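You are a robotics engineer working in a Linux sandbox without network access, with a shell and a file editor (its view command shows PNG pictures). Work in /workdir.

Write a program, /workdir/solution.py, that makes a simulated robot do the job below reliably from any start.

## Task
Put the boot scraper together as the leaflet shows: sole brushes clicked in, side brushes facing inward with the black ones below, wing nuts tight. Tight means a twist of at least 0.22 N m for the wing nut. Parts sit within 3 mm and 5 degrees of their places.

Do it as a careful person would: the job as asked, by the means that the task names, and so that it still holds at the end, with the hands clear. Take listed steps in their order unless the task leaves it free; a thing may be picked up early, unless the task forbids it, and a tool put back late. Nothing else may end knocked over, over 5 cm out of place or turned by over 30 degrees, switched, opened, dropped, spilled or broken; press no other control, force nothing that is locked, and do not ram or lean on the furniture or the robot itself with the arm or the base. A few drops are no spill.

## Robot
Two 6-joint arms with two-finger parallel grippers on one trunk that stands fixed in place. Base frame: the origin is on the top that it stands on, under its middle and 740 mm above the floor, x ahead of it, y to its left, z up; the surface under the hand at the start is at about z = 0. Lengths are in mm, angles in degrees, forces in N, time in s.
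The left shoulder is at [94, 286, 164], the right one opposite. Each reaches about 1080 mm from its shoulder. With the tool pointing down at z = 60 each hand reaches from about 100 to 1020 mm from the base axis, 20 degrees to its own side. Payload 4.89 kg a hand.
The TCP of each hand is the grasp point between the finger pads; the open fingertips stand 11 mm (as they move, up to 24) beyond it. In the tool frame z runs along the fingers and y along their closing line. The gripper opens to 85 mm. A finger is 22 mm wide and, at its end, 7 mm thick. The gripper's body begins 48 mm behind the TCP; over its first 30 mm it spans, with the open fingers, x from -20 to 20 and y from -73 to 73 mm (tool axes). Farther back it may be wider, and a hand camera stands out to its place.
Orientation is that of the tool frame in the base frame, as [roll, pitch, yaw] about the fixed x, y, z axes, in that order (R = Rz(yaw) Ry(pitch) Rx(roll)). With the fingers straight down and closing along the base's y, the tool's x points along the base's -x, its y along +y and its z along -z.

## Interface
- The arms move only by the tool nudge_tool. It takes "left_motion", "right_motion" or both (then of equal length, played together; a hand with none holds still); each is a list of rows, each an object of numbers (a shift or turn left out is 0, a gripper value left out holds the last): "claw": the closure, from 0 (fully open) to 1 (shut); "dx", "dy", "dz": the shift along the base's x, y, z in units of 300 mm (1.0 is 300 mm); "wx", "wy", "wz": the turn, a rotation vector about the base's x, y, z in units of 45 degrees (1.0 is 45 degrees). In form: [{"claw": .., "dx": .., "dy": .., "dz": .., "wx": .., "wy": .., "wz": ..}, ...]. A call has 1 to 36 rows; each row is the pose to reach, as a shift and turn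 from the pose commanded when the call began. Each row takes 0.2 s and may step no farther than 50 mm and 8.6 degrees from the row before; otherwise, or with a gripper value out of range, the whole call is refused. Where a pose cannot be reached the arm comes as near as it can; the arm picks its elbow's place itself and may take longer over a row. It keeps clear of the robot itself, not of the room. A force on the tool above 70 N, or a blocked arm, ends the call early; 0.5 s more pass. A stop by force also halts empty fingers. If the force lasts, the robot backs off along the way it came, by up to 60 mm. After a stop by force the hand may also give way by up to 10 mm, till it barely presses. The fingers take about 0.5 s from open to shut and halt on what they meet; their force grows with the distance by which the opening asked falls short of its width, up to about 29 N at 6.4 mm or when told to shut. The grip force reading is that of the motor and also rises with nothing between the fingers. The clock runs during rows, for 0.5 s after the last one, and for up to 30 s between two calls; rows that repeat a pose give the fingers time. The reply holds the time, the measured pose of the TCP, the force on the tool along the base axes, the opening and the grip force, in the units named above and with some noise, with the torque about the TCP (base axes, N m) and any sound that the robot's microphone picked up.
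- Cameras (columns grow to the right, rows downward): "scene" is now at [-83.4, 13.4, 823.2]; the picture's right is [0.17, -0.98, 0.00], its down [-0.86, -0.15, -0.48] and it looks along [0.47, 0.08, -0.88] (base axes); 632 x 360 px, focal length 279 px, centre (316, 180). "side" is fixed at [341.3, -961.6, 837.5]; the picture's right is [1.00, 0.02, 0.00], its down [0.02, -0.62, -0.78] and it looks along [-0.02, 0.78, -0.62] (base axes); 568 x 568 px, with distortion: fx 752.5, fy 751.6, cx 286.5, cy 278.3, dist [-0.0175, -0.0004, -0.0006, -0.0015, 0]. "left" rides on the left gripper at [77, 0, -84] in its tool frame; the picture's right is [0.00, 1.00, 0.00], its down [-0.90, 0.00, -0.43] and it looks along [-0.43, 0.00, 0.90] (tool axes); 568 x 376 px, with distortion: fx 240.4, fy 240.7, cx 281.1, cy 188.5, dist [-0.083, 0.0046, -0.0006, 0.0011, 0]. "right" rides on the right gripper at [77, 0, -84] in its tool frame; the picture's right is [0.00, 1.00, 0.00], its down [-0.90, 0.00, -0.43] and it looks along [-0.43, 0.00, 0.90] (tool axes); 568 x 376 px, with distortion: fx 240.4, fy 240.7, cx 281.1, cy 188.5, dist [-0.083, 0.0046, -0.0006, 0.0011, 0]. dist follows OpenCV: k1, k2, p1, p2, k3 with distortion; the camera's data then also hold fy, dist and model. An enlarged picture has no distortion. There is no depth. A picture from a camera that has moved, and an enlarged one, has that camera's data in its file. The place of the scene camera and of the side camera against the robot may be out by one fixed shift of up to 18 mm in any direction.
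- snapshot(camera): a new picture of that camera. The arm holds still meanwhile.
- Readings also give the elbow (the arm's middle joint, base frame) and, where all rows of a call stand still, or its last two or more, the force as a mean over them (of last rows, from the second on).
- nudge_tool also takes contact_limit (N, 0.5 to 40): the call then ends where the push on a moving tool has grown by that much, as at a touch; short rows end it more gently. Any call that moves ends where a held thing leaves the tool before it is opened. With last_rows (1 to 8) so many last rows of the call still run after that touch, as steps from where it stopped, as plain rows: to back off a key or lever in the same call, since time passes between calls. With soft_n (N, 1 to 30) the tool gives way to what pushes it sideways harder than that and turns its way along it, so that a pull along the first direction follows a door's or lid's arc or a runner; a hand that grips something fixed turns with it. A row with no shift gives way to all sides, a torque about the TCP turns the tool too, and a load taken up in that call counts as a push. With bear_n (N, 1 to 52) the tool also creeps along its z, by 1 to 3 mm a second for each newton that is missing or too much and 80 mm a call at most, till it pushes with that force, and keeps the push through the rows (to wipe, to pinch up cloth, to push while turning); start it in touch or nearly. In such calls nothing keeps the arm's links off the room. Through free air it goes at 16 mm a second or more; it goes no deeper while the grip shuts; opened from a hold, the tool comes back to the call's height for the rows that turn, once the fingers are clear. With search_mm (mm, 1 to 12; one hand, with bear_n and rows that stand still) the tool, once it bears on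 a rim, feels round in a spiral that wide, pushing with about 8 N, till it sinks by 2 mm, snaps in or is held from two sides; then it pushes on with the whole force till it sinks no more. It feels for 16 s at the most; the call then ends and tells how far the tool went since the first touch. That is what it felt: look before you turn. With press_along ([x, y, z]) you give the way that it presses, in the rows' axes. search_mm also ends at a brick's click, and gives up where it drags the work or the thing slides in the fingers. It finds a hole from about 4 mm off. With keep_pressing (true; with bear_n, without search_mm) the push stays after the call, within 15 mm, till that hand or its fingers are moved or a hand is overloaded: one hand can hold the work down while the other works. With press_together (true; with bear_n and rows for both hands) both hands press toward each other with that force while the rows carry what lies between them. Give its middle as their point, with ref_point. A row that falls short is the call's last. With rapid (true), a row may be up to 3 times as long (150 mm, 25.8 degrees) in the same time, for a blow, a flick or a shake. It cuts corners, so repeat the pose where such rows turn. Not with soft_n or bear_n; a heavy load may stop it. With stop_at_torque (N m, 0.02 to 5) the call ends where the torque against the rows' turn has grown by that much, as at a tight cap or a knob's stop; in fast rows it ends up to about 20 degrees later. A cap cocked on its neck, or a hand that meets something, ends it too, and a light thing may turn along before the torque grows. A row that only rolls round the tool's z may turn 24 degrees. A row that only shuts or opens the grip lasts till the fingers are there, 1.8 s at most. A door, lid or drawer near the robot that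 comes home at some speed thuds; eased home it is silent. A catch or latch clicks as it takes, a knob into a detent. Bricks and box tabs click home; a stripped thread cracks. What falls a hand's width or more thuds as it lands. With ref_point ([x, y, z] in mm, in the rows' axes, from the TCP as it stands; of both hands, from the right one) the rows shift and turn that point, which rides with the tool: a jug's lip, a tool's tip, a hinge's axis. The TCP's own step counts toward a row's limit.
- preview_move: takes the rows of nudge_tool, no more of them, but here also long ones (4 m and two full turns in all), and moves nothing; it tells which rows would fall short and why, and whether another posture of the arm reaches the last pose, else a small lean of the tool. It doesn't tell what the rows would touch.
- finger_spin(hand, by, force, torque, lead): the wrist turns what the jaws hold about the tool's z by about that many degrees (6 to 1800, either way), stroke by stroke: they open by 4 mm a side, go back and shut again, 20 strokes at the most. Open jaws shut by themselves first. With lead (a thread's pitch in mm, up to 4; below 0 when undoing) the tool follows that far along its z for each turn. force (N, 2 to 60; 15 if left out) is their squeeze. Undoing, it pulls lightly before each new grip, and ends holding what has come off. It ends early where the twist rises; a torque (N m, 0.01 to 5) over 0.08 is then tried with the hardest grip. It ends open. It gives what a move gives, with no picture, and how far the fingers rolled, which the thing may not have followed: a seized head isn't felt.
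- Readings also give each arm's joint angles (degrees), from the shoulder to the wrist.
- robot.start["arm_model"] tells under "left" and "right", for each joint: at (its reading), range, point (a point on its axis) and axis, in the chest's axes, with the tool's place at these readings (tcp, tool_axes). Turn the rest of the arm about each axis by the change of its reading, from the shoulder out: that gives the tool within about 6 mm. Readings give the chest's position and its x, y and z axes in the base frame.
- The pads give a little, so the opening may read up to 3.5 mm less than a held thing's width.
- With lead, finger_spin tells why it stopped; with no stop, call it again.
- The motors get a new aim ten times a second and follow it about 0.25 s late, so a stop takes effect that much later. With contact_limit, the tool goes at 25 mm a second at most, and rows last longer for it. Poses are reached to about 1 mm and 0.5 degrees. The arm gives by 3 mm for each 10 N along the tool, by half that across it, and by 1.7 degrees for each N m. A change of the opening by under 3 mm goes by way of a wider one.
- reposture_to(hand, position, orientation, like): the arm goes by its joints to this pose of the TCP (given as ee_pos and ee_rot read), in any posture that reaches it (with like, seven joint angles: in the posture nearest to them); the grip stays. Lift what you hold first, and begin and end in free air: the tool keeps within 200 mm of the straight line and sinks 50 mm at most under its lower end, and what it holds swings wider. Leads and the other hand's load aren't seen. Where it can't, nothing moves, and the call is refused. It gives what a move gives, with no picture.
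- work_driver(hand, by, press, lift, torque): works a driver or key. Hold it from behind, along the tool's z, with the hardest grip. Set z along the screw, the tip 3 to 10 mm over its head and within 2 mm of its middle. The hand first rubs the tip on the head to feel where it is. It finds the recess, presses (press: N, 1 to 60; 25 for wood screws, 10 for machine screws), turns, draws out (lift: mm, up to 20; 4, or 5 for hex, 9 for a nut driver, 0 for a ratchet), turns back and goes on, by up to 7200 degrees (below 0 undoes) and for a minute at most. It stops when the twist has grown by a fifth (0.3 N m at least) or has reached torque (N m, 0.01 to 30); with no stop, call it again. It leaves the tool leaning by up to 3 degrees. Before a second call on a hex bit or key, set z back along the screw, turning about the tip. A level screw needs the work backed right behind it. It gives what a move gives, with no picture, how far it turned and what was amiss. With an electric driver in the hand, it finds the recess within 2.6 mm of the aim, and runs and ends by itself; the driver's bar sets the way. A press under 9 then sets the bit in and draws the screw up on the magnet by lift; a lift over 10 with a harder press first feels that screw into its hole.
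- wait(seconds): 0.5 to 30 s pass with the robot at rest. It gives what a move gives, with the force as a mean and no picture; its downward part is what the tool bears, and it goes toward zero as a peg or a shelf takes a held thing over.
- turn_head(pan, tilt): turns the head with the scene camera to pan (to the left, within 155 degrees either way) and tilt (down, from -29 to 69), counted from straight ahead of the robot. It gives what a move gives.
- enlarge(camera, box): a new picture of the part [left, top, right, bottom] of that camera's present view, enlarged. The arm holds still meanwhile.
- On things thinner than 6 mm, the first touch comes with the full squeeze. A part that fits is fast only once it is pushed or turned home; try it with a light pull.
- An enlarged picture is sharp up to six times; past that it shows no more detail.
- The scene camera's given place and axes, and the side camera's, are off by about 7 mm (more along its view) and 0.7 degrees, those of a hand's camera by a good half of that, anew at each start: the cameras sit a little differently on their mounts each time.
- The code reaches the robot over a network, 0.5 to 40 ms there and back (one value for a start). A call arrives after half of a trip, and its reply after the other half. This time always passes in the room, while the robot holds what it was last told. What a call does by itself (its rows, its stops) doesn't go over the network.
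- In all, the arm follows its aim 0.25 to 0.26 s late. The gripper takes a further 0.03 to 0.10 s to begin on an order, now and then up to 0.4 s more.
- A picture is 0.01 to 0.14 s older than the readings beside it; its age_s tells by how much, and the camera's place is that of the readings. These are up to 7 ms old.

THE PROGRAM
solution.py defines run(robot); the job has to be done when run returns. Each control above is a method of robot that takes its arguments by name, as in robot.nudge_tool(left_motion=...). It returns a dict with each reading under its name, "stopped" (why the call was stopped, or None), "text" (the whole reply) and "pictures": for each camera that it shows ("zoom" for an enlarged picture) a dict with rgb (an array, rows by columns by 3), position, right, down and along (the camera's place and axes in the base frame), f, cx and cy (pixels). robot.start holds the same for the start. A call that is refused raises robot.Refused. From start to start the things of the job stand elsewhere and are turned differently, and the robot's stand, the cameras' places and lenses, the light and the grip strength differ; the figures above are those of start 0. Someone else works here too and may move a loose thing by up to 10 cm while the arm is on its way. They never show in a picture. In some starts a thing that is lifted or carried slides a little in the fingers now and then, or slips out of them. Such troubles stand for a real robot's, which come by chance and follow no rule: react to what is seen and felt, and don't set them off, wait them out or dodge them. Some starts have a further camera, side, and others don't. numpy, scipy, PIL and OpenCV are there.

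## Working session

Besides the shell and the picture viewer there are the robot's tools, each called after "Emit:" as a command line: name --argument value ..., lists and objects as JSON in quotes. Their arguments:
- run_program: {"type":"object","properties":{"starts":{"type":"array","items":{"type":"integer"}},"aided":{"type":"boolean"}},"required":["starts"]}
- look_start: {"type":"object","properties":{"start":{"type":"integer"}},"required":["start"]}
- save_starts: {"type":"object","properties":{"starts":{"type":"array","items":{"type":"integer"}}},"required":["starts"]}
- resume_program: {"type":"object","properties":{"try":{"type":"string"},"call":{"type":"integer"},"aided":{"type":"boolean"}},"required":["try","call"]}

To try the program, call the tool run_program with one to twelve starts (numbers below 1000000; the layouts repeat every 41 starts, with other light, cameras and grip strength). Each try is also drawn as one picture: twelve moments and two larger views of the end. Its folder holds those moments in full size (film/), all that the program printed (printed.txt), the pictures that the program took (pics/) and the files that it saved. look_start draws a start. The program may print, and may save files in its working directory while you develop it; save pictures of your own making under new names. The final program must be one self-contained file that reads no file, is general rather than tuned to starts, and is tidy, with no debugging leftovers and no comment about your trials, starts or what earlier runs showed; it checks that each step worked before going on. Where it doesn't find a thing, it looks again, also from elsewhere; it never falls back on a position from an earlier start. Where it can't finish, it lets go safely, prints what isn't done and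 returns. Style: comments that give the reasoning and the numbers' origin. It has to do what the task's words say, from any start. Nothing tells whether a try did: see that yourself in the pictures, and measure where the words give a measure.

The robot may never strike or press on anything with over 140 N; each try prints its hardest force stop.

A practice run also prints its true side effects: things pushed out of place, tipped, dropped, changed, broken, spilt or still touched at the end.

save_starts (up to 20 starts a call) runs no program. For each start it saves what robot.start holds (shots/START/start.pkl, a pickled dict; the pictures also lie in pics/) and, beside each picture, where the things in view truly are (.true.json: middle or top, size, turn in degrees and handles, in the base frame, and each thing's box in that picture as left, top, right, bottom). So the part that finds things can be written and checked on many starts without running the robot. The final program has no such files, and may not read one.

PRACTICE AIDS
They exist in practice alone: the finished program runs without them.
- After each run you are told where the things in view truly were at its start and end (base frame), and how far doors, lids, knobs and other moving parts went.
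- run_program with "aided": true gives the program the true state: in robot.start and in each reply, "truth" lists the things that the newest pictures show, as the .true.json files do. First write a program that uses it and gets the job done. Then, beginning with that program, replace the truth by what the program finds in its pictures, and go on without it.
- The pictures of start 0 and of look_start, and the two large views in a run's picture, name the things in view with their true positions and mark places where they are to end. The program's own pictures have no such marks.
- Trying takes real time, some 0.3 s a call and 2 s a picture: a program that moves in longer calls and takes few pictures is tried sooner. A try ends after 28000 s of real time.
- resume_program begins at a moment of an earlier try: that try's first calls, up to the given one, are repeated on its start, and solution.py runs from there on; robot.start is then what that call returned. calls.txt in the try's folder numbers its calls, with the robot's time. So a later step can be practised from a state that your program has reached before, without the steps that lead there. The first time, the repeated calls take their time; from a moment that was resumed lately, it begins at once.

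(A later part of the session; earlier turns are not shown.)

```bash
cd /workdir; cat src/p3_picture.py src/p4_hand.py
```

```text
# ---------------------------------------------------------------- pictures

class Camera:
    """What is learnt about a hand camera: how it sits off its given place, and its colour cast."""

    def __init__(self):
        self.mount = np.zeros(6)  # shift and turn, in the camera's own axes
        self.table_tint = None


class Picture:
    def __init__(self, data, camera):
        self.rgb = np.asarray(data["rgb"])
        self.camera = camera
        self.given_place = np.array(data["position"], float)
        self.given_axes = np.array([data["right"], data["down"], data["along"]], float).T
        self.focal = np.array([data["f"], data.get("fy") or data["f"]], float)
        self.centre = np.array([data["cx"], data["cy"]], float)
        self.distortion = np.array(data["dist"], float) if "dist" in data else np.zeros(5)
        self.hidden = np.zeros(self.rgb.shape[:2], np.uint8)  # up to which height each pixel is blocked

    @property
    def place(self):
        return self.given_place + self.given_axes @ self.camera.mount[:3]

    @property
    def axes(self):
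        return self.given_axes @ rotation(self.camera.mount[3:])

    def project(self, points):
        """Pixels of points; those behind or far beside the camera get a pixel far outside."""
        local = (np.asarray(points, float) - self.place) @ self.axes
        depth = np.maximum(local[..., 2], 1e-3)
        x, y = local[..., 0] / depth, local[..., 1] / depth
        k1, k2, p1, p2, _ = self.distortion
        r2 = np.minimum(x * x + y * y, 4.0)
        gain = 1 + k1 * r2 + k2 * r2 * r2
        pixels = np.stack([x * gain + 2 * p1 * x * y + p2 * (r2 + 2 * x * x),
                           y * gain + 2 * p2 * x * y + p1 * (r2 + 2 * y * y)], -1)
        return np.clip(pixels * self.focal + self.centre, -1e4, 1e4)

    def shows(self, points):
        column, row = np.moveaxis(np.round(self.project(points)).astype(int), -1, 0)
        rows, columns = self.hidden.shape
        inside = (column > 1) & (column < columns - 2) & (row > 1) & (row < rows - 2)
        hidden = self.hidden[np.clip(row, 0, rows - 1), np.clip(column, 0, columns - 1)]
        return inside & (hidden <= np.maximum(points[..., 2], 0))

    def pixel_size(self, point):
        return ((point - self.place) @ self.axes[:, 2]) / self.focal[0]

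    def rays(self, pixels):
        lens = np.array([[self.focal[0], 0, self.centre[0]], [0, self.focal[1], self.centre[1]], [0, 0, 1]])
        flat = cv2.undistortPoints(np.reshape(pixels, (-1, 1, 2)).astype(float), lens, self.distortion)[:, 0]
        rays = np.c_[flat, np.ones(len(flat))] @ self.axes.T
        return (rays / norm(rays)[:, None]).reshape(*np.shape(pixels)[:-1], 3)

    def hide_spheres(self, centres, radii):
        rows, columns = self.hidden.shape
        coarse = np.stack(np.meshgrid(np.linspace(0, columns, 72), np.linspace(0, rows, 48)), -1)
        views = centres - self.place
        hit = self.rays(coarse) @ views.T > np.sqrt(np.maximum(norm(views) ** 2 - radii ** 2, 1))
        self.hidden |= 255 * cv2.resize(hit.any(-1).astype(np.uint8), (columns, rows))

    def hide(self, corners, below=255):
        outline = cv2.convexHull(self.project(corners).astype(np.int32))
        self.hidden = np.maximum(self.hidden, cv2.fillConvexPoly(np.zeros_like(self.hidden), outline, int(below)))

    def sample(self, points, blur=0.0):
        """Colours at a grid of points, smoothed over so many pixels."""
        image = self.rgb.astype(np.float32)
        if blur > 0.3:
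            image = cv2.GaussianBlur(image, (0, 0), blur)
        return cv2.remap(image, self.project(points).astype(np.float32), None, cv2.INTER_LINEAR,
                         borderMode=cv2.BORDER_REPLICATE)


def tints(rgb):
    """Red and blue against green, and green itself, as logarithms: shade changes only the last."""
    log = np.log(np.asarray(rgb, np.float32) + 2)
    return np.stack([log[..., 0] - log[..., 1], log[..., 2] - log[..., 1], log[..., 1]], -1)


def learn_table_tint(picture):
    """Table and paper are the two big smooth surfaces in view, and the table is the yellower."""
    tint = tints(cv2.GaussianBlur(picture.rgb.astype(np.float32), (0, 0), 1.5))
    slope = np.hypot(*np.gradient(tint[..., 2]))
    smooth = tint[(cv2.blur(slope, (7, 7)) < 0.008) & (tint[..., 2] > np.log(40))]
    counts, reds, blues = np.histogram2d(smooth[:, 0], smooth[:, 1], 120, [[-0.6, 0.6]] * 2)
    counts = ndimage.gaussian_filter(counts, 1.5)
    peaks = np.argwhere((counts == ndimage.maximum_filter(counts, 7)) & (counts > 0.4 * counts.max()))
    red, blue = peaks[np.argmin(peaks[:, 1])]
    near = smooth[norm(smooth[:, :2] - [reds[red] + 0.005, blues[blue] + 0.005]) < 0.04]
    picture.camera.table_tint = np.median(near, 0)


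class Plan:
    """The table seen from straight above at one height, pieced together from pictures.

    Columns run along x and rows along y. Each cell comes from the picture that sees it most
    steeply and sharply, and holds its tints less those of the bare table.
    """

    def __init__(self, pictures, low, high, z, cell):
        self.low, self.cell = np.asarray(low, float), cell
        self.xy = np.stack(np.meshgrid(np.arange(low[0], high[0], cell), np.arange(low[1], high[1], cell)), -1)
        points = on_table(self.xy) + z * UP
        self.tint = np.zeros(points.shape, np.float32)
        best, glare = np.zeros(points.shape[:2]), np.zeros(points.shape[:2], bool)
        for picture in pictures:
            rays = picture.place - points
            worth = picture.shows(points) * (rays[..., 2] / norm(rays)) ** 3 * picture.focal[0] / rays[..., 2]
            rgb = picture.sample(points, max(0.5 * cell * worth.max(), 0.7))
            better = worth > best
            self.tint[better] = tints(rgb[better]) - picture.camera.table_tint
            best[better], glare[better] = worth[better], rgb[better][:, 0] > 250
        self.seen = best > 0
        self.glare = self.opened(glare & (self.tint[..., 1] > -0.05), 24)  # overexposed table turns white

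    def opened(self, mask, narrowest):
        square = np.ones((int(narrowest / self.cell) | 1,) * 2, np.uint8)
        return cv2.morphologyEx(mask.astype(np.uint8), cv2.MORPH_OPEN, square) > 0

    def patches(self, mask, narrowest, least_area):
        """The cells' places for each connected patch of a mask, without thin bits and small ones."""
        labels, count = ndimage.label(self.opened(mask & self.seen, narrowest))
        patches = [self.xy[labels == i + 1] for i in range(count)]
        return [patch for patch in patches if len(patch) * self.cell ** 2 > least_area]


def table_corner(pictures):
    """The far and the left edge of the table, as far as the pictures show bare table."""
    plan = Plan(pictures, (0, -700), (1100, 1200), 0, 4.0)
    patches = plan.patches((norm(plan.tint[..., :2]) < 0.055) & (plan.tint[..., 2] > -1.2), 20, 5000)
    if not patches:
        raise Trouble("the table is not in view")
    return np.percentile(np.concatenate(patches), 99.7, axis=0)


# ---------------------------------------------------------------- hands

TRAVEL_Z = 180.0  # TCP height at which any held part clears the studs with room to spare
MARGIN = 14.0  # kept between an arm and the room; long rows stray by up to 8 mm
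SIGHT = 13.0  # the middle of the view that the fingers leave free lies this far off the tool's z
NOTHING = np.zeros((0, 4))


def finger_points(width):
    """Outline of the two fingers in the tool frame: 22 mm wide, 7 mm thick at the tip."""
    rings = [(0, 11, 7), (6, 11, 12.5), (20, 11, 13.5), (33, 12, 17), (42, 14, 32), (62, 20, 36)]
    return np.array([[[x * half, side * min(width / 2 + y * thick, 73), fingertip(width) - back]
                      for back, half, thick in rings for x in (-1, 0, 1) for y in (0, 1)]
                     for side in (-1, 1)])


class Hand:
    """One arm: its readings, its motions and its camera."""

    def __init__(self, robot, side, room):
        self.robot, self.side, self.room = robot, side, room
        start = robot.start
        self.arm = Linkage(np.add(start["arm_model"][side]["point"][0], start["chest position"]))
        self.camera = Camera()
        self.other = None
        self.grip = None  # on the part that it carries
        self.shunned = []  # poses at which something went wrong
        self.read(start)
        self.first_pose = self.pose
        self.aim = self.pose  # the pose commanded, from which rows are counted
        self.parked = False

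    def read(self, reply):
        self.reply = reply
        axes = Rotation.from_euler("xyz", reply[self.side + "_ee_rot"], degrees=True).as_matrix()
        self.pose = self.arm.unwound(pose_from(reply[self.side + "_ee_pos"], axes))
        self.force = np.array(reply[self.side + "_wrist_force"], float)
        self.moment = np.array(reply[self.side + "_moment"], float)
        self.width = reply[self.side + "_gripper_width"]

    # -- single calls

    def ask(self, control, **arguments):
        try:
            reply = control(**arguments)
        except self.robot.Refused as refusal:
            raise Trouble(f"a call was refused: {refusal}") from refusal
        self.room.heard += " ".join(line for line in reply.get("text", "").splitlines() if line.startswith("heard"))
        return reply

    def follow(self, poses, width=None, **options):
        """One call through the poses. Returns whether it ran to its end."""
        poses = np.atleast_2d(poses)
        shifts = (poses[:, :3] - self.aim[:3]) / 300
        turns = rotation_vector(tool_axes(poses) @ tool_axes(self.aim).T) / 45
        rows = [dict(zip(("dx", "dy", "dz", "wx", "wy", "wz"), row.tolist())) for row in np.c_[shifts, turns]]
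        if width is not None:
            rows[0]["claw"] = float(1 - width / 85)
        self.read(self.ask(self.robot.nudge_tool, **{self.side + "_motion": rows}, **options))
        self.parked = False
        stopped, goal = bool(self.reply["stopped"]), self.arm.unwound(poses[-1])
        if "bear_n" in options:  # the tool has crept down, and a search has led it sideways too
            goal = self.pose if "search_mm" in options else at_height(goal, self.pose[2])
        if not stopped and stride(self.pose - goal) > 25:
            self.shunned.append(goal)
            stopped = True
        # The commanded pose drifts off the sum of the rows; where nothing pushes, the reading tells it.
        self.aim = self.pose if stopped or norm(self.force) < 4 else goal
        self.check_grip()
        return not stopped

    def check_grip(self):
        grip = self.grip
        if grip is None or self.width > grip.width - 5:
            return
        self.grip = None
        self.hold(3)  # time for empty fingers to shut
        if self.width < 2:
            raise PartLost(f"the {grip.kind.name} has slipped out of the fingers", grip.part(self.pose))
        self.grip = replace(grip, width=self.width, askew=True)
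        if not grip.askew:
            raise Trouble(f"the {grip.kind.name} has turned in the fingers")

    def hold(self, rows=1, width=None, **options):
        return self.follow([self.aim] * rows, width, **options)

    def line(self, goal, width=None, step=45.0, ease=False, **options):
        """A straight move. The arm strays the more the longer its last rows, so ease shortens them."""
        start = self.aim
        length = stride(goal - start)
        step /= 1 + max(norm(start[3:5]), norm(goal[3:5])) / 200  # in a tilted tool, changes of tilt and yaw add up
        rests, last = [0.0], 1.0 if ease else step
        while rests[-1] + last < length:
            rests.append(rests[-1] + last)
            last = min(1.5 * last, step)
        poses = [goal + (start - goal) * rest / max(length, 1e-9) for rest in reversed(rests)]
        # 20 rows turn by less than half a turn, beyond which a rotation vector is ambiguous.
        return all(self.follow(poses[i:i + 20], width, **options) for i in range(0, len(poses), 20))

    def creep(self, goal, force=7.0):
        """A slow, straight move among things, which ends at a touch. Returns whether it got there."""
        return self.line(self.arm.unwound(goal), step=10, ease=True, contact_limit=force)

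    def settle(self, goal, tolerance=0.55):
        if not self.creep(goal):
            raise Trouble("the hand met something")
        self.correct(goal, tolerance)

    def correct(self, goal, tolerance=0.55):
        """The aim has steps of 1 mm and 0.5 degrees; this mends it by the readings, but not against a push."""
        goal = self.arm.unwound(goal)
        for _ in range(10):
            error = goal - self.pose
            worst = max(np.abs((error[:3] @ tool_axes(goal))[:2]).max(), abs(error[2]) / 2,
                        np.abs(error[3:]).max() * 1.75)
            if worst < tolerance or norm(self.force[:2]) > 4:
                break
            self.follow(self.aim + 0.7 * error)

    def roll(self, angle, drop=0.0, **options):
        """Turns about the tool's own axis, for which a row allows 24 degrees."""
        count = int(abs(angle) / 23) + 1
        return self.follow(self.aim + np.outer(np.arange(1, count + 1) / count, [0, 0, -drop, 0, 0, angle]), **options)

    def sink(self, z, force):
        """Lets the tool bear down with a force, till it is at a height or sinks no more.

        Returns how far it stays above that height. It sinks by 1.8 mm a second for each newton.
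        """
        before = np.inf
        while z + 1.5 < self.pose[2] < before - 0.5:
            before = self.pose[2]
            self.hold(int(np.clip((before - z) / (0.36 * force) - 1, 2, 12)), bear_n=force, press_along=[0, 0, -1])
        return self.pose[2] - z

    def tug(self):
        """Whether what is in the fingers stays where it is under a light pull."""
        return not self.follow([self.pose + lift(0.5 * i) for i in range(1, 11)], contact_limit=2.5)

    def let_go(self):
        self.grip = None
        self.hold(1, min(self.width + 8, 85))

    def rise(self, z=TRAVEL_Z):
        """Straight up, slowly at first, since the fingers may be between things."""
        start = self.aim
        heights = start[2] + np.cumsum(np.minimum(2 * 1.25 ** np.arange(35), 45))
        if z > start[2]:
            self.follow([at_height(start, h) for h in heights[heights < z]] + [at_height(start, z)])

    def lift_out(self):
        """Rises with a part. One that lies under the bulge of a shoulder is first drawn aside."""
        if self.grip.askew and not self.creep(self.aim + lift(8), 12):
            part = self.grip.part(self.pose)
            self.shunned.append(self.pose)
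            self.let_go()
            raise PartMissing(f"what the fingers hold does not come up like a {part.kind.name}", part)
        shifts = np.pad(np.r_[[[0, 0]], ring(15), ring(30), ring(50)], ((0, 0), (0, 4)))
        furniture = self.room.furniture()
        gaps = np.array([self.room_left(np.linspace(self.aim + shift + lift(40), at_height(self.aim + shift, TRAVEL_Z), 6),
                                        boxes=furniture, fingers=False).min() for shift in shifts])
        shift = shifts[np.argmax(np.minimum(gaps, 1) - 0.05 * norm(shifts))]
        if shift.any():
            self.creep(self.aim + shift + lift(15))
        self.rise()

    # -- free ways

    def room_left(self, poses, load=None, boxes=None, other=None, fingers=True):
        """Least gap at each pose between this arm and everything else, its own limits included."""
        poses = np.atleast_2d(poses)
        if load is None:
            load = NOTHING if self.grip is None else self.grip.load()
        centres, radii, slack = self.arm.spheres(poses)
        others, other_radii, _ = self.other.arm.spheres(self.other.park_pose() if other is None else other)
        # The arms keep about 20 mm between these spheres by themselves, and stop there.
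        gaps = [slack, sphere_gap(centres[:, 6:], radii[6:], others, other_radii) - 22,
                (centres[:, 6:-4, 2] - radii[6:-4]).min(1),  # the table
                (centres[:, 6:-10, 2] - radii[6:-10]).min(1) - 65]  # the links keep above all that stands on it
        boxes = self.room.boxes() if boxes is None else boxes
        moving = slice(6, None if fingers else -4)  # the first six make up the shoulder
        gaps.append((box_distance(centres[:, moving], boxes) - radii[moving]).min(1))
        if len(load):
            carried = from_tool(poses, load[:, :3])
            gaps += [(box_distance(carried, boxes) - load[:, 3]).min(1),
                     sphere_gap(carried, load[:, 3], centres[:, :29], radii[:29]),  # up to the wrist
                     sphere_gap(carried, load[:, 3], others, other_radii)]
        gaps = np.min(gaps, 0)
        for shunned in self.shunned:  # and all that lies under it
            gaps[(stride(at_height(shunned, 0) - poses * [1, 1, 0, 1, 1, 1]) < 10) & (poses[:, 2] < shunned[2] + 10)] = 0
        return gaps

    def park_pose(self):
        """High above its own shoulder, where the other arm passes underneath."""
        return make_pose(self.arm.shoulder[:2] + [250, 100 * self.arm.inward], 620, 0)

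    def route(self, start, goal, other=None):
        """The corners of a short, clear way, or None."""
        ends = start, goal = self.arm.unwound([start, goal])
        boxes = self.room.boxes()
        tight = np.maximum(self.room_left(ends, None, boxes, other), -15) - 3

        def clear(poses):
            # Near an end that lies closer to something, the margin grows from what is there.
            needed = np.minimum(MARGIN, (tight + 0.1 * stride(poses[:, None] - ends)).min(1))
            return self.room_left(poses, None, boxes, other) >= needed

        def joins(a, b):
            return clear(np.linspace(a, b, int(stride(b - a) / 20) + 2)[1:]).all()

        if joins(start, goal):
            return [goal]
        middle = (start + goal) / 2
        spots = [start[:2], goal[:2], middle[:2]] + [
            self.arm.shoulder[:2] + reach * heading(angle * self.arm.inward)
            for reach, angle in itertools.product((260, 360, 470), (-30, -5, 20, 45, 70))]
        turns = [start[3:], goal[3:], middle[3:], start[3:] * UP, goal[3:] * UP]
        stops = self.arm.unwound([np.r_[xy, z, turn] for xy, z, turn in
                                  itertools.product(spots, (200, 270, 350, 450, 560), turns)])
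        stops = np.unique(stops[clear(stops)].round(1), axis=0)
        # Ways grow from both ends, by way of the stops with the least detour first, till they meet.
        trees = [[start]], [[goal]]
        for stop in sorted(stops, key=lambda stop: stride(stop - ends).sum() + 0.3 * norm(stop[:3] - ends[:, :3]).sum()):
            links = [next((way for way in tree[:1] + sorted(tree[1:], key=lambda way: stride(way[-1] - stop))[:3]
                           if joins(way[-1], stop)), None) for tree in trees]
            if all(links):
                way, corners = links[0] + [stop] + links[1][::-1], [0]
                while corners[-1] < len(way) - 1:  # leaves out the corners that are not needed
                    corners.append(next((i for i in range(len(way) - 1, corners[-1] + 1, -1)
                                         if joins(way[corners[-1]], way[i])), corners[-1] + 1))
                return [way[i] for i in corners[1:]]
            for tree, link in zip(trees, links):
                tree += [link + [stop]] if link else []
        return None

    def travel(self, goal, width=None):
        """Goes to a pose in free air by a clear way, the other arm having made room."""
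        self.other.park()
        self._travel(goal, width, self.other.pose)

    def park(self):
        if not self.parked:
            self._travel(self.park_pose(), None, self.other.pose)
            self.parked = True

    def _travel(self, goal, width, other):
        way = self.route(self.aim, goal, other)
        if way is None:
            raise Trouble(f"no clear way for the {self.side} arm")
        for corner in way:
            needed = stride(corner - self.aim) > 4 or width is not None
            if needed and not self.line(corner, width, ease=self.room_left(corner)[0] < 2 * MARGIN):
                raise Trouble(f"the {self.side} arm was held up on its way")
            width = None

    def first_clear(self, poses, costs):
        """The cheapest of some poses in free air at which the arm is clear, or None."""
        order = np.argsort(costs)
        for chunk in np.array_split(order, len(order) // 60 + 1):
            clear = chunk[self.room_left(poses[chunk]) >= MARGIN + 4]
            if len(clear):
                return clear[0]
        return None

    def viewpoint(self, target, distance, lowest=TRAVEL_Z, slant=(0, 0)):
        """A pose from which the camera sees a point from above, slanting by so many degrees toward x and y.

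        Returns the pose that the room allows and by how many degrees it is off that view, or None.
        """
        ways = np.array(list(itertools.product(range(-180, 180, 20), (-24, -12, 0, 12, 24), range(-36, 37, 12))))
        poses = np.array([make_pose((0, 0), 0, yaw, SIGHT + lean, roll) for yaw, lean, roll in ways])
        sight = np.array([-np.sin(np.radians(SIGHT)), 0, np.cos(np.radians(SIGHT))])
        poses[:, :3] = target - tool_axes(poses) @ (CAMERA_AT + distance * sight)
        poses[:, 2] = np.maximum(poses[:, 2], lowest)
        poses = self.arm.unwound(poses)
        rays = from_tool(poses, CAMERA_AT[None])[:, 0] - target
        off = norm(np.degrees(rays[:, :2] / norm(rays)[:, None]) - slant)
        best = self.first_clear(poses, off + 0.1 * np.abs(poses[:, 5] - self.pose[5]))
        return None if best is None else (poses[best], off[best])

    # -- pictures

    def picture_from(self, data, pose=None):
        """A picture with the places marked in which the arms and the own fingers hide the table."""
        pose = self.pose if pose is None else pose
        picture = Picture(data, self.camera)
        centres, radii, _ = self.arm.spheres(pose)
        picture.hide_spheres(centres[0, :-13], radii[:-13] + 12)  # the last 13 are the hand itself
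        centres, radii, _ = self.other.arm.spheres(self.other.pose)
        picture.hide_spheres(centres[0], radii + 12)
        for finger in from_tool(pose, finger_points(self.width).reshape(-1, 3)).reshape(2, -1, 6, 3):
            for lower, upper in zip(finger, finger[1:]):
                picture.hide(np.r_[lower, upper])
        picture.hide(from_tool(pose, np.array(list(itertools.product((-20, 20), (-73, 73), (-46, -62))))))  # the body
        return picture

    def view(self, pose):
        """What the camera would take in at a pose, as a picture whose colours mean nothing."""
        data = self.robot.start["pictures"][self.side]
        turn = tool_axes(pose) @ tool_axes(self.first_pose).T
        moved = {axis: turn @ data[axis] for axis in ("right", "down", "along")}
        moved["position"] = pose[:3] + turn @ (data["position"] - self.first_pose[:3])
        return self.picture_from({**data, **moved}, pose)

    def snapshot(self):
        return self.picture_from(self.ask(self.robot.snapshot, camera=self.side)["pictures"][self.side])

    def zoom(self, points):
        """An enlarged picture that takes in the points, as far as they lie in the camera's view."""
        view = self.view(self.pose)
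        size = np.array(view.rgb.shape[1::-1], float)
        pixels = np.clip(view.project(np.reshape(points, (-1, 3))), 0, size)
        low, high = pixels.min(0), pixels.max(0)
        extent = np.minimum(np.maximum(high - low, size / 6), size)  # sharp up to six times
        low = np.clip((low + high - extent) / 2, 0, size - extent)
        frame = [int(value) for value in np.r_[low, low + extent]]
        return self.picture_from(self.ask(self.robot.enlarge, camera=self.side, box=frame)["pictures"]["zoom"])
```

```bash
cd /workdir; cat src/p5_things.py src/p6_find.py
```

```text
# ---------------------------------------------------------------- the kit

@dataclass(frozen=True, eq=False)
class Kind:
    """Sizes as measured on the parts; the fingers always close across the width."""
    name: str
    length: float
    width: float
    height: float
    opening: float  # of the fingers on their way down
    tips: float  # height of the fingertips over the part's underside in the grip
    tipped_from: "Kind" = None

    @property
    def standing(self):
        return self.tipped_from or self


# The tips keep above the fences (6 high), the bar's slots (20) and the sole brushes beside
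# the black side brushes (8); sleeves and nuts are held low, where they stay upright best.
SOLE = Kind("sole brush", 130, 36, 36, 52, 5.0)
BAR = Kind("scraper bar", 130, 12, 42, 30, 17.5)
SLEEVE = Kind("sleeve", 18, 18, 28, 36, 4.0)
BLACK = Kind("black side brush", 156, 53, 26, 66, 11.0)
YELLOW = Kind("yellow side brush", 156, 53, 26, 66, 11.0)
NUT = Kind("wing nut", 39, 17, 21, 34, 3.0)
KIT = {SOLE: 2, BAR: 1, SLEEVE: 4, BLACK: 2, YELLOW: 2, NUT: 4}
# A part that has fallen may lie tipped over about its length, with its top to the left; for a side
# brush that means standing on its back. Upside down, a part stands on its bristles or its wings.
# On its way up again the bar stands on end, its top edge ahead.
LYING = {kind: Kind(kind.name, kind.length, kind.height, kind.width, kind.height + 16, 2.0 if kind is BAR else kind.tips, kind)
         for kind in KIT}
UPSIDE_DOWN = {shape.standing: replace(shape, tipped_from=shape.standing) for shape in (SOLE, NUT, LYING[BLACK], LYING[YELLOW])}
BAR_ON_END = Kind(BAR.name, BAR.height, BAR.width, BAR.length, BAR.opening, 110.0, BAR)

# In the frame of the base: x along its long side, y away from the end with the bar's slots.
PLATE_SIZE, PLATE_TOP, STUD_TOP = (244, 200), 13.0, 100.4
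STUDS = np.array([[-95, -35], [-95, 65], [95, -35], [95, 65]], float)


@dataclass
class Thing:
    """A part or the base. yaw runs along its length; a side brush's bristles point left of it."""
    kind: Kind
    xy: np.ndarray
    yaw: float
    z: float = 0.0  # of its underside
    score: float = 0.0
    astray: bool = False  # it may lie tipped over, or on the scraper

    def points(self, local):
        """Points given in the thing's own frame, in the robot's."""
        return np.r_[self.xy, self.z] + np.asarray(local, float) @ about_z(self.yaw).T

    def corners(self, spare=0.0):
        return np.maximum(box_corners(self.box(), spare), [-np.inf, -np.inf, self.z])

    def spine(self):
        """Points along its middle, such that balls of its half width round them make up its shape."""
        count = int(np.ceil(self.kind.length / self.kind.width))
        half = max(self.kind.length - self.kind.width, 0) / 2
        return self.points([[x, 0, self.kind.height / 2] for x in np.linspace(-half, half, count)])

    def box(self, width=None):
        return box(self.xy, self.yaw, self.kind.length, width or self.kind.width, self.z + self.kind.height)


BASE = Kind("base", *PLATE_SIZE, PLATE_TOP, 0, 0)


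def stud_tops(base):
    return base.points(np.c_[STUDS, np.full(4, STUD_TOP)])


@dataclass(frozen=True)
class Place:
    """Where a part belongs, in the frame of the base."""
    kind: Kind
    xy: tuple
    z: float
    yaws: tuple

    def on(self, base, yaw=None):
        yaw = self.yaws[0] if yaw is None else yaw
        return Thing(self.kind, base.points([*self.xy, 0])[:2], base.yaw + yaw, base.z + self.z)

    def holds(self, part, base):
        """Whether a part is seen about here, if not quite home."""
        turn = np.abs(wrap(base.yaw + np.array(self.yaws) - part.yaw)).min()
        return part.kind is self.kind and norm(self.on(base).xy - part.xy) < 7 and turn < 8 and part.z < self.z + 25


ANY_YAW = tuple(range(0, 360, 15))
# The leaflet's steps. Each layer on the studs starts at the top of the one below.
STEPS = [[Place(SOLE, (x, 21), 13, (90, 270)) for x in (-31, 31)],
         [Place(BAR, (0, -81), 13, (0, 180))],
         [Place(SLEEVE, tuple(stud), 13, ANY_YAW) for stud in STUDS],
         [Place(BLACK, (side * 81.5, 15), 41, (side * 90,)) for side in (-1, 1)],
         [Place(YELLOW, (side * 81.5, 15), 67, (side * 90,)) for side in (-1, 1)],
         [Place(NUT, tuple(stud), 93, ANY_YAW) for stud in STUDS]]


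class Room:
    """All that the arms have to keep clear of, as boxes."""

    def __init__(self):
        self.corner = None  # of the table; walls rise right behind its far and its left edge
        self.fixtures = []
        self.clutter = []
        self.base = None
        self.filled = []  # the places that hold their part
        self.loose = []
        self.foreign = {}  # for each material, the places where other things showed it from the start
        self.heard = ""  # since the sole brushes were last known to be clicked in
        self.searches = 0
        self.let_downs = []  # things that were not what or where they seemed

    def missing(self, kind):
        return KIT[kind] - sum(place.kind is kind for place in self.filled)

    def exchange(self, part, *others):
        self.loose = [other for other in self.loose if other is not part] + list(others)

    def empty_places(self):
        return [place for place in itertools.chain(*STEPS) if place not in self.filled]

    def furniture(self):
        far, left = self.corner + 10
        walls = [box((far + 500, 0), 0, 1000, 5000, 5000), box((0, left + 500), 0, 5000, 1000, 5000)]
        # The head's pole leans back from a foot under the robot's middle.
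        mast = [box((0, 0), 0, 110, 110, 135), box((-70, 0), 180, 240, 44, 950, wedge=True)]
        return walls + mast + self.fixtures

    def scraper(self, studs=STUDS):
        if self.base is None:
            return []
        shapes = [((0, 0), *PLATE_SIZE, PLATE_TOP)]
        for side in (-1, 1):  # the bar's slots, and the fences round the sole brushes
            shapes += [((side * 61, -81), 22, 24, 33), ((side * 31, 21), 44, 138, 19)]
        shapes += [(stud, 9, 9, STUD_TOP) for stud in studs]
        boxes = [box(self.base.points([*xy, 0]), self.base.yaw, *size) for xy, *size in shapes]
        for place in self.filled:  # a nut may point any way
            boxes.append(place.on(self.base).box(NUT.length if place.kind is NUT else None))
        return boxes

    def boxes(self, without=None):
        return self.furniture() + self.scraper() + self.clutter + [
            part.box() for part in self.loose if part is not without]


# ---------------------------------------------------------------- finding things by their colours

def ramp(value, low, high):
    return np.clip((value - low) / (high - low), 0, 1)


def surfaces(plan):
    """How much each cell looks like each material, 0 to 1.

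    Red and blue tint against the table's, as measured: wood 0.16, -0.18; yellow bristles 0.13, -0.6;
    brass 0.2, -0.75; steel -0.05, 0.16; paper -0.04, 0.12; the base -0.26, 0.05; red bristles 0.2 to
    0.7, -0.2. Bristles that are black or red are also darker than any shadow.
    """
    bare = plan.tint[plan.seen & (norm(plan.tint[..., :2]) < 0.08) & (plan.tint[..., 2] > -1.2)]
    here = np.median(bare, 0) if len(bare) > 0.1 * plan.seen.size else 0  # the light differs from place to place
    red, blue, light = np.moveaxis((plan.tint - here) * ~plan.glare[..., None], -1, 0)
    dark, golden, green = ramp(light, -0.8, -1.15), ramp(blue, -0.3, -0.45), ramp(red, -0.12, -0.19)
    table = ramp(np.hypot(red, blue), 0.09, 0.045) * ramp(light, -1.6, -1.2)
    wood = ramp(red, 0.06, 0.11) * ramp(red, 0.32, 0.26) * (1 - golden) * ramp(light, -1.4, -1.0)
    return {"table": table,
            "green": green * ramp(blue, 0.2, 0.14),
            "ground": np.maximum(table, green),
            "gap": 0.4 + 0.6 * np.maximum(table, green),  # may hold a neighbour's side, seen at a slant
            "grey": ramp(blue - red, 0.05, 0.14) * (1 - green) * ramp(light, -1.3, -1.0),
            "wood": wood,
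            "woodless": 1 - 0.7 * wood,
            "golden": golden * ramp(red, 0.42, 0.3),
            "brass": golden * ramp(red, 0.42, 0.3) * ramp(red, 0.12, 0.17),
            "black": dark * ramp(red, 0.15, 0.06) * (1 - green),
            "red": dark * ramp(red, 0.06, 0.16) * ramp(blue, -0.6, -0.4),
            "filled": 1 - table}


def grid(xs, ys):
    return np.array(list(itertools.product(xs, ys)), float)


def spread(half, count):
    return np.linspace(-half, half, count)


def ring(radius, count=12):
    return radius * heading(np.arange(count) * 360 / count)


def frame(half_length, half_width, count):
    return np.r_[grid(spread(half_length, count), (-half_width, half_width)),
                 grid((-half_length, half_length), spread(half_width * 0.6, count))]


def both_sides(*points):
    return np.r_[points, np.multiply(points, (-1, 1))]


def side_brush_pattern(bristles):
    return 24, 360, [(bristles, grid(spread(68, 9), (4, 13, 22))), ("wood", grid(spread(74, 8), (-23, -13, -4))),
                     ("gap", np.r_[grid((-85, 85), (-20, -6, 10)), grid(spread(60, 4), (-34, 34))])]


def upturned_brush_pattern(bristles):
    return 46, 180, [(bristles, grid(spread(68, 9), (-6, 0, 6))), ("gap", frame(86, 21, 4)),
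                     ("woodless", grid(spread(60, 5), (-24, -32))), ("woodless", grid(spread(60, 5), (24, 32)))]


BRUSH_BACK_PATTERN = 53, 180, [("wood", grid(spread(72, 10), (-9, 0, 9))), ("gap", frame(85, 20, 4))]
# For each kind: the height at which it is looked for, the turn after which it looks the same, and
# the places in its own frame that have to show a certain material.
PATTERNS = {
    BASE: (13, 180, [("green", frame(115, 94, 7)), ("filled", grid(spread(90, 4), spread(70, 4))),
                     ("table", frame(129, 107, 7))]),
    BLACK: side_brush_pattern("black"),
    YELLOW: side_brush_pattern("golden"),
    SOLE: (28, 180, [("red", grid(spread(57, 9), (-12, 0, 12))), ("gap", frame(74, 26, 4))]),
    BAR: (42, 180, [("grey", grid(spread(62, 14), (0,))), ("ground", grid(spread(55, 5), (-13,))),
                    ("ground", grid(spread(55, 5), (13,))), ("ground", grid((-72, 72, -80, 80), (0,)))]),
    NUT: (13, 180, [("golden", ring(5.5, 8)), ("golden", grid((-16, -12, 12, 16), (0,))),
                    ("ground", np.r_[grid((-16, 16), (-10, 10)), grid((0,), (-15, 15)), grid((-28, 28), (0,))])]),
    SLEEVE: (28, 0, [("grey", ring(6.5)), ("ground", ring(14))]),
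    LYING[SOLE]: (30, 360, [("red", grid(spread(55, 9), (3, 9, 15))), ("wood", grid(spread(60, 8), (-15, -10, -5))),
                            ("gap", frame(74, 26, 4))]),
    UPSIDE_DOWN[SOLE]: (36, 180, [("wood", grid(spread(58, 9), (-14, 0, 14))), ("gap", frame(72, 24, 4))]),
    UPSIDE_DOWN[BLACK]: BRUSH_BACK_PATTERN,
    UPSIDE_DOWN[YELLOW]: BRUSH_BACK_PATTERN,
    LYING[BLACK]: upturned_brush_pattern("black"),
    LYING[YELLOW]: upturned_brush_pattern("golden"),
    LYING[BAR]: (12, 180, [("grey", grid(spread(60, 9), (-17, -6, 6, 17))), ("ground", grid(spread(55, 5), (-26,))),
                           ("ground", grid(spread(55, 5), (26,))), ("ground", grid((-70, 70), (-12, 12)))]),
    # The flanks of a lying sleeve mirror the table, which leaves a grey stripe 12 wide.
    LYING[SLEEVE]: (14, 180, [("grey", grid((-3.5, 0, 3.5), spread(12, 7))), ("ground", grid((-12, 12), spread(11, 3))),
                              ("ground", grid((-3, 3), (-17, 17)))]),
    LYING[NUT]: (7, 360, [("golden", grid((-5, 0, 5), (-9, -4))), ("golden", both_sides((11, -1), (14, 3), (17, 5), (15, 7))),
                          ("ground", both_sides((3, 8), (14, -9), (19, -4), (24, 5), (15, 14), (4, -17)))]),
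}
# A match is the product of a pattern's shares. Below these, other things can match as well as parts.
SURE_MATCH = dict.fromkeys(PATTERNS, 0.65) | {BASE: 0.55, BLACK: 0.5, YELLOW: 0.5, NUT: 0.68, BAR: 0.8, LYING[BAR]: 0.8,
                                              SLEEVE: 0.88, LYING[SLEEVE]: 0.85, BAR_ON_END: 0.8, UPSIDE_DOWN[NUT]: 0.68}
LEAST_MATCH = 0.3
# The bar's ends look like sleeves, and one brush's wood like another's.
LOOK_ALIKES = {SLEEVE: [BAR], LYING[SLEEVE]: [BAR],
               **{UPSIDE_DOWN[kind]: [SOLE, BLACK, YELLOW] for kind in (SOLE, BLACK, YELLOW)}}


def find(kind, pictures, centre, reach, taken, z=0.0, astray=False):
    """Things of a kind with their middle within reach of a point, to a few mm, the best first.

    Places inside the boxes of taken are left out. A thing astray may have anything else round it,
    and all pictures that see a place have a say in how it looks.
    """
    height, period, pattern = PATTERNS[kind]
    cell = float(np.clip(min(kind.length, kind.width) / 12, 1.5, 4))
    half = reach + 0.8 * kind.length + 20
    plans = [Plan(some, centre - half, centre + half, z + height, cell) for some in (zip(pictures) if astray else [pictures])]
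    plan, views, votes = plans[0], sum(plan.seen for plan in plans), [(surfaces(plan), plan.seen) for plan in plans]
    looks = {name: (sum(look[name] * seen for look, seen in votes) / np.maximum(views, 1) + 0.3 * (views == 0)).astype(np.float32)
             for name in votes[0][0]}
    if kind.standing is NUT and z > 60:  # up there it has to stand out from the yellow bristles
        looks["golden"] = looks["brass"]
    own = looks[pattern[0][0]]
    if astray:
        looks["ground"], looks["gap"] = 1 - own, 1 - 0.6 * own

    def match(places, yaws):
        """The score at each place for each yaw."""
        scores = 1.0
        for name, points in pattern:
            at = (places[:, None, None] + points @ about_z(yaws)[:, :2, :2].swapaxes(1, 2) - plan.low) / cell
            shares = cv2.remap(looks[name], at.reshape(len(places), -1, 2).astype(np.float32),
                               None, cv2.INTER_LINEAR)
            scores = scores * shares.reshape(at.shape[:-1]).mean(-1)
        return scores

    size = int(min(kind.width, 100) / cell) | 1
    likely = (cv2.blur(own * (views > 0), (size, size)) > 0.12) & (norm(plan.xy - centre) < reach)
    if kind.standing in (SLEEVE, BAR):  # steel parts stand in the open, unlike the like-coloured paper
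        likely &= cv2.blur(looks["ground"], (3 * size, 3 * size)) > 0.45
    if kind is BAR:
        likely &= looks["grey"] > 0.6
    spacing = 1 if kind is SLEEVE else 2
    places = plan.xy[::spacing, ::spacing][likely[::spacing, ::spacing]]
    places = places[box_distance(on_table(places) + height * UP / 4, taken) > 0]
    yaw_step = 300 * spacing * cell / 2.5 / max(kind.length, kind.width)
    yaws = np.arange(0, period or 1, yaw_step)
    if not len(places):
        return []
    scores = np.concatenate([match(chunk, yaws) for chunk in np.array_split(places, len(places) // 500 + 1)])
    found = []
    while scores.max() > LEAST_MATCH / 2 and len(found) < 8:
        place, yaw = np.unravel_index(scores.argmax(), scores.shape)
        near = places[place] + grid(spread(4 * cell, 13), spread(4 * cell, 13))
        turns = yaws[yaw] + spread(yaw_step, 9) * bool(period)
        fine = match(near, turns)
        weights = np.maximum(fine - 0.93 * fine.max(), 0)  # the middle of a flat top
        thing = Thing(kind, weights.sum(1) @ near / weights.sum(), weights.sum(0) @ turns / weights.sum(),
                      z, float(fine.max()), astray)
        scores[box_distance(on_table(places), [thing.box()]) < kind.width / 2] = 0
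        scores[place] = 0
        found.append(thing)
    return sorted((thing for thing in found if thing.score > LEAST_MATCH), key=lambda thing: -thing.score)


def trust(room, part):
    """A part that is seen, its score weighed by where it is.

    It counts less at a place that has fooled the eye or had its colour from the start, and more
    at an empty place of its own, where a stud and fences hide much of it.
    """
    material = PATTERNS[part.kind][2][0][0]
    doubts = near(part.xy, [other.xy for other in room.let_downs], 12)
    doubts += 1.5 * (near(part.xy, room.foreign.get(material, []), 25) > 10)
    doubts -= any(place.holds(part, room.base) for place in room.empty_places())
    return replace(part, score=min(part.score * 0.7 ** doubts, 1))


def find_astray(room, kind, pictures, centre, reach, levels=(0,)):
    """Parts of a kind, whichever way up, the best first. Views from several sides agree on their level."""
    others = [part for part in room.loose if part.score > SURE_MATCH[part.kind] and not part.astray]
    solids = room.scraper(studs=()) + [part.box() for part in others]

    def masked(picture, twins):
        picture = copy.copy(picture)
        for shape in room.scraper() + [part.box() for part in others]:
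            picture.hide(box_corners(shape, 1), shape[6] - 8)
        for part in others + [place.on(room.base) for place in room.filled]:
            if part.kind in twins:
                picture.hide(box_corners(part.box(NUT.length if part.kind is NUT else None), 3))
        return picture

    def highest_rest(xy, within):
        """Nothing floats: how high the things near a point reach."""
        shapes = room.scraper() + solids + room.clutter
        tops = [shape[6] for shape in shapes if box_distance(on_table(xy), [shape]) < within]
        return max(tops + [36 * (near(xy, room.foreign["filled"], within) > 0)])

    found = []
    for variant in [variant for variant in PATTERNS if variant.standing is kind]:
        views = [masked(picture, (kind, *LOOK_ALIKES.get(variant, ()))) for picture in pictures]
        half = max(variant.length, variant.width) / 2
        for z in [z for z in levels if z < highest_rest(centre, reach + half) + 6]:
            taken = room.furniture() + [shape for shape in solids if shape[6] > z + 10]
            found += [trust(room, part) for part in find(variant, views, centre, reach, taken, z, astray=True)
                      if z < highest_rest(part.xy, half) + 6
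                      and box_distance(part.spine(), room.furniture()).min() > variant.width / 3]
    best = sort_out(found, lambda kind: 3)
    for part in best:  # the middle of the levels that fit about as well
        same = [other for other in found if other.kind is part.kind and norm(other.xy - part.xy) < kind.width / 2]
        weights = np.maximum([other.score - 0.9 * part.score for other in same], 0)
        middle = np.average([np.r_[other.xy, other.z] for other in same], 0, weights)
        part.xy, part.z = middle[:2], middle[2] * (middle[2] > 5)
    return best


def easels(plan):
    """Wedges for the leaflets, which lean back on easels that reach to the table's far edge."""
    far = plan.xy[..., 0].max()
    paper = (plan.tint[..., 1] - plan.tint[..., 0] > 0.085) & (plan.xy[..., 0] > far - 260)
    paper[:, -1] = paper[0] = True  # closes the printed figures that the plan's border cuts
    wedges = []
    for patch in plan.patches(ndimage.binary_fill_holes(paper), 60, 10000):
        rows = np.unique(patch[:, 1])
        fronts = np.array([patch[patch[:, 1] == y, 0].min() for y in rows])
        at_front = fronts < np.percentile(fronts, 20) + 25  # farther back, the sheet hides more than it covers
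        rows, fronts = rows[at_front], fronts[at_front]
        slope = theilslopes(fronts, rows)[0] if np.ptp(rows) > 300 else 0.0
        yaw = -np.degrees(np.arctan(slope))
        # The sheet is 420 wide and rises 265 over 193; the plan may end before its right side does.
        right, left = min(rows.min(), rows.max() - 420), rows.max()
        front = np.array([np.median(fronts - slope * rows) + slope * (left + right) / 2, (left + right) / 2])
        wedges.append(box(front + (193 / 2 - plan.cell) * heading(yaw), yaw, 193, left - right + 6, 265, wedge=True))
        wedges.append(box(front + 220 * heading(yaw), yaw, 60, left - right + 6, 265))
    return wedges


def clutter(plan, known):
    """Boxes round the other strongly coloured things, taken to be as high as the highest part."""
    other = (norm(plan.tint[..., :2]) > 0.2) | (plan.tint[..., 2] < -1.5)
    patches = [patch for patch in plan.patches(other, 5, 100)
               if np.median(box_distance(on_table(patch), known)) > 12 and patch[:, 0].min() < plan.xy[..., 0].max() - 180]
    shapes = [cv2.minAreaRect(patch.astype(np.float32)) for patch in patches]
    return [box(middle, yaw, size[0] + 4, size[1] + 4, 42) for middle, size, yaw in shapes]


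def sort_out(candidates, wanted):
    """The likeliest things that don't overlap, as many as are wanted of a kind. Big ones and known ones come first."""
    kept = []
    for thing in sorted(candidates, key=lambda thing: 0.3 * thing.astray - thing.score - thing.kind.standing.width / 100):
        kind = thing.kind.standing
        free = all(box_distance(on_table(thing.xy), [other.box()]) > kind.width / 3 for other in kept)
        if free and sum(other.kind.standing is kind for other in kept) < wanted(kind):
            kept.append(thing)
    return kept
```

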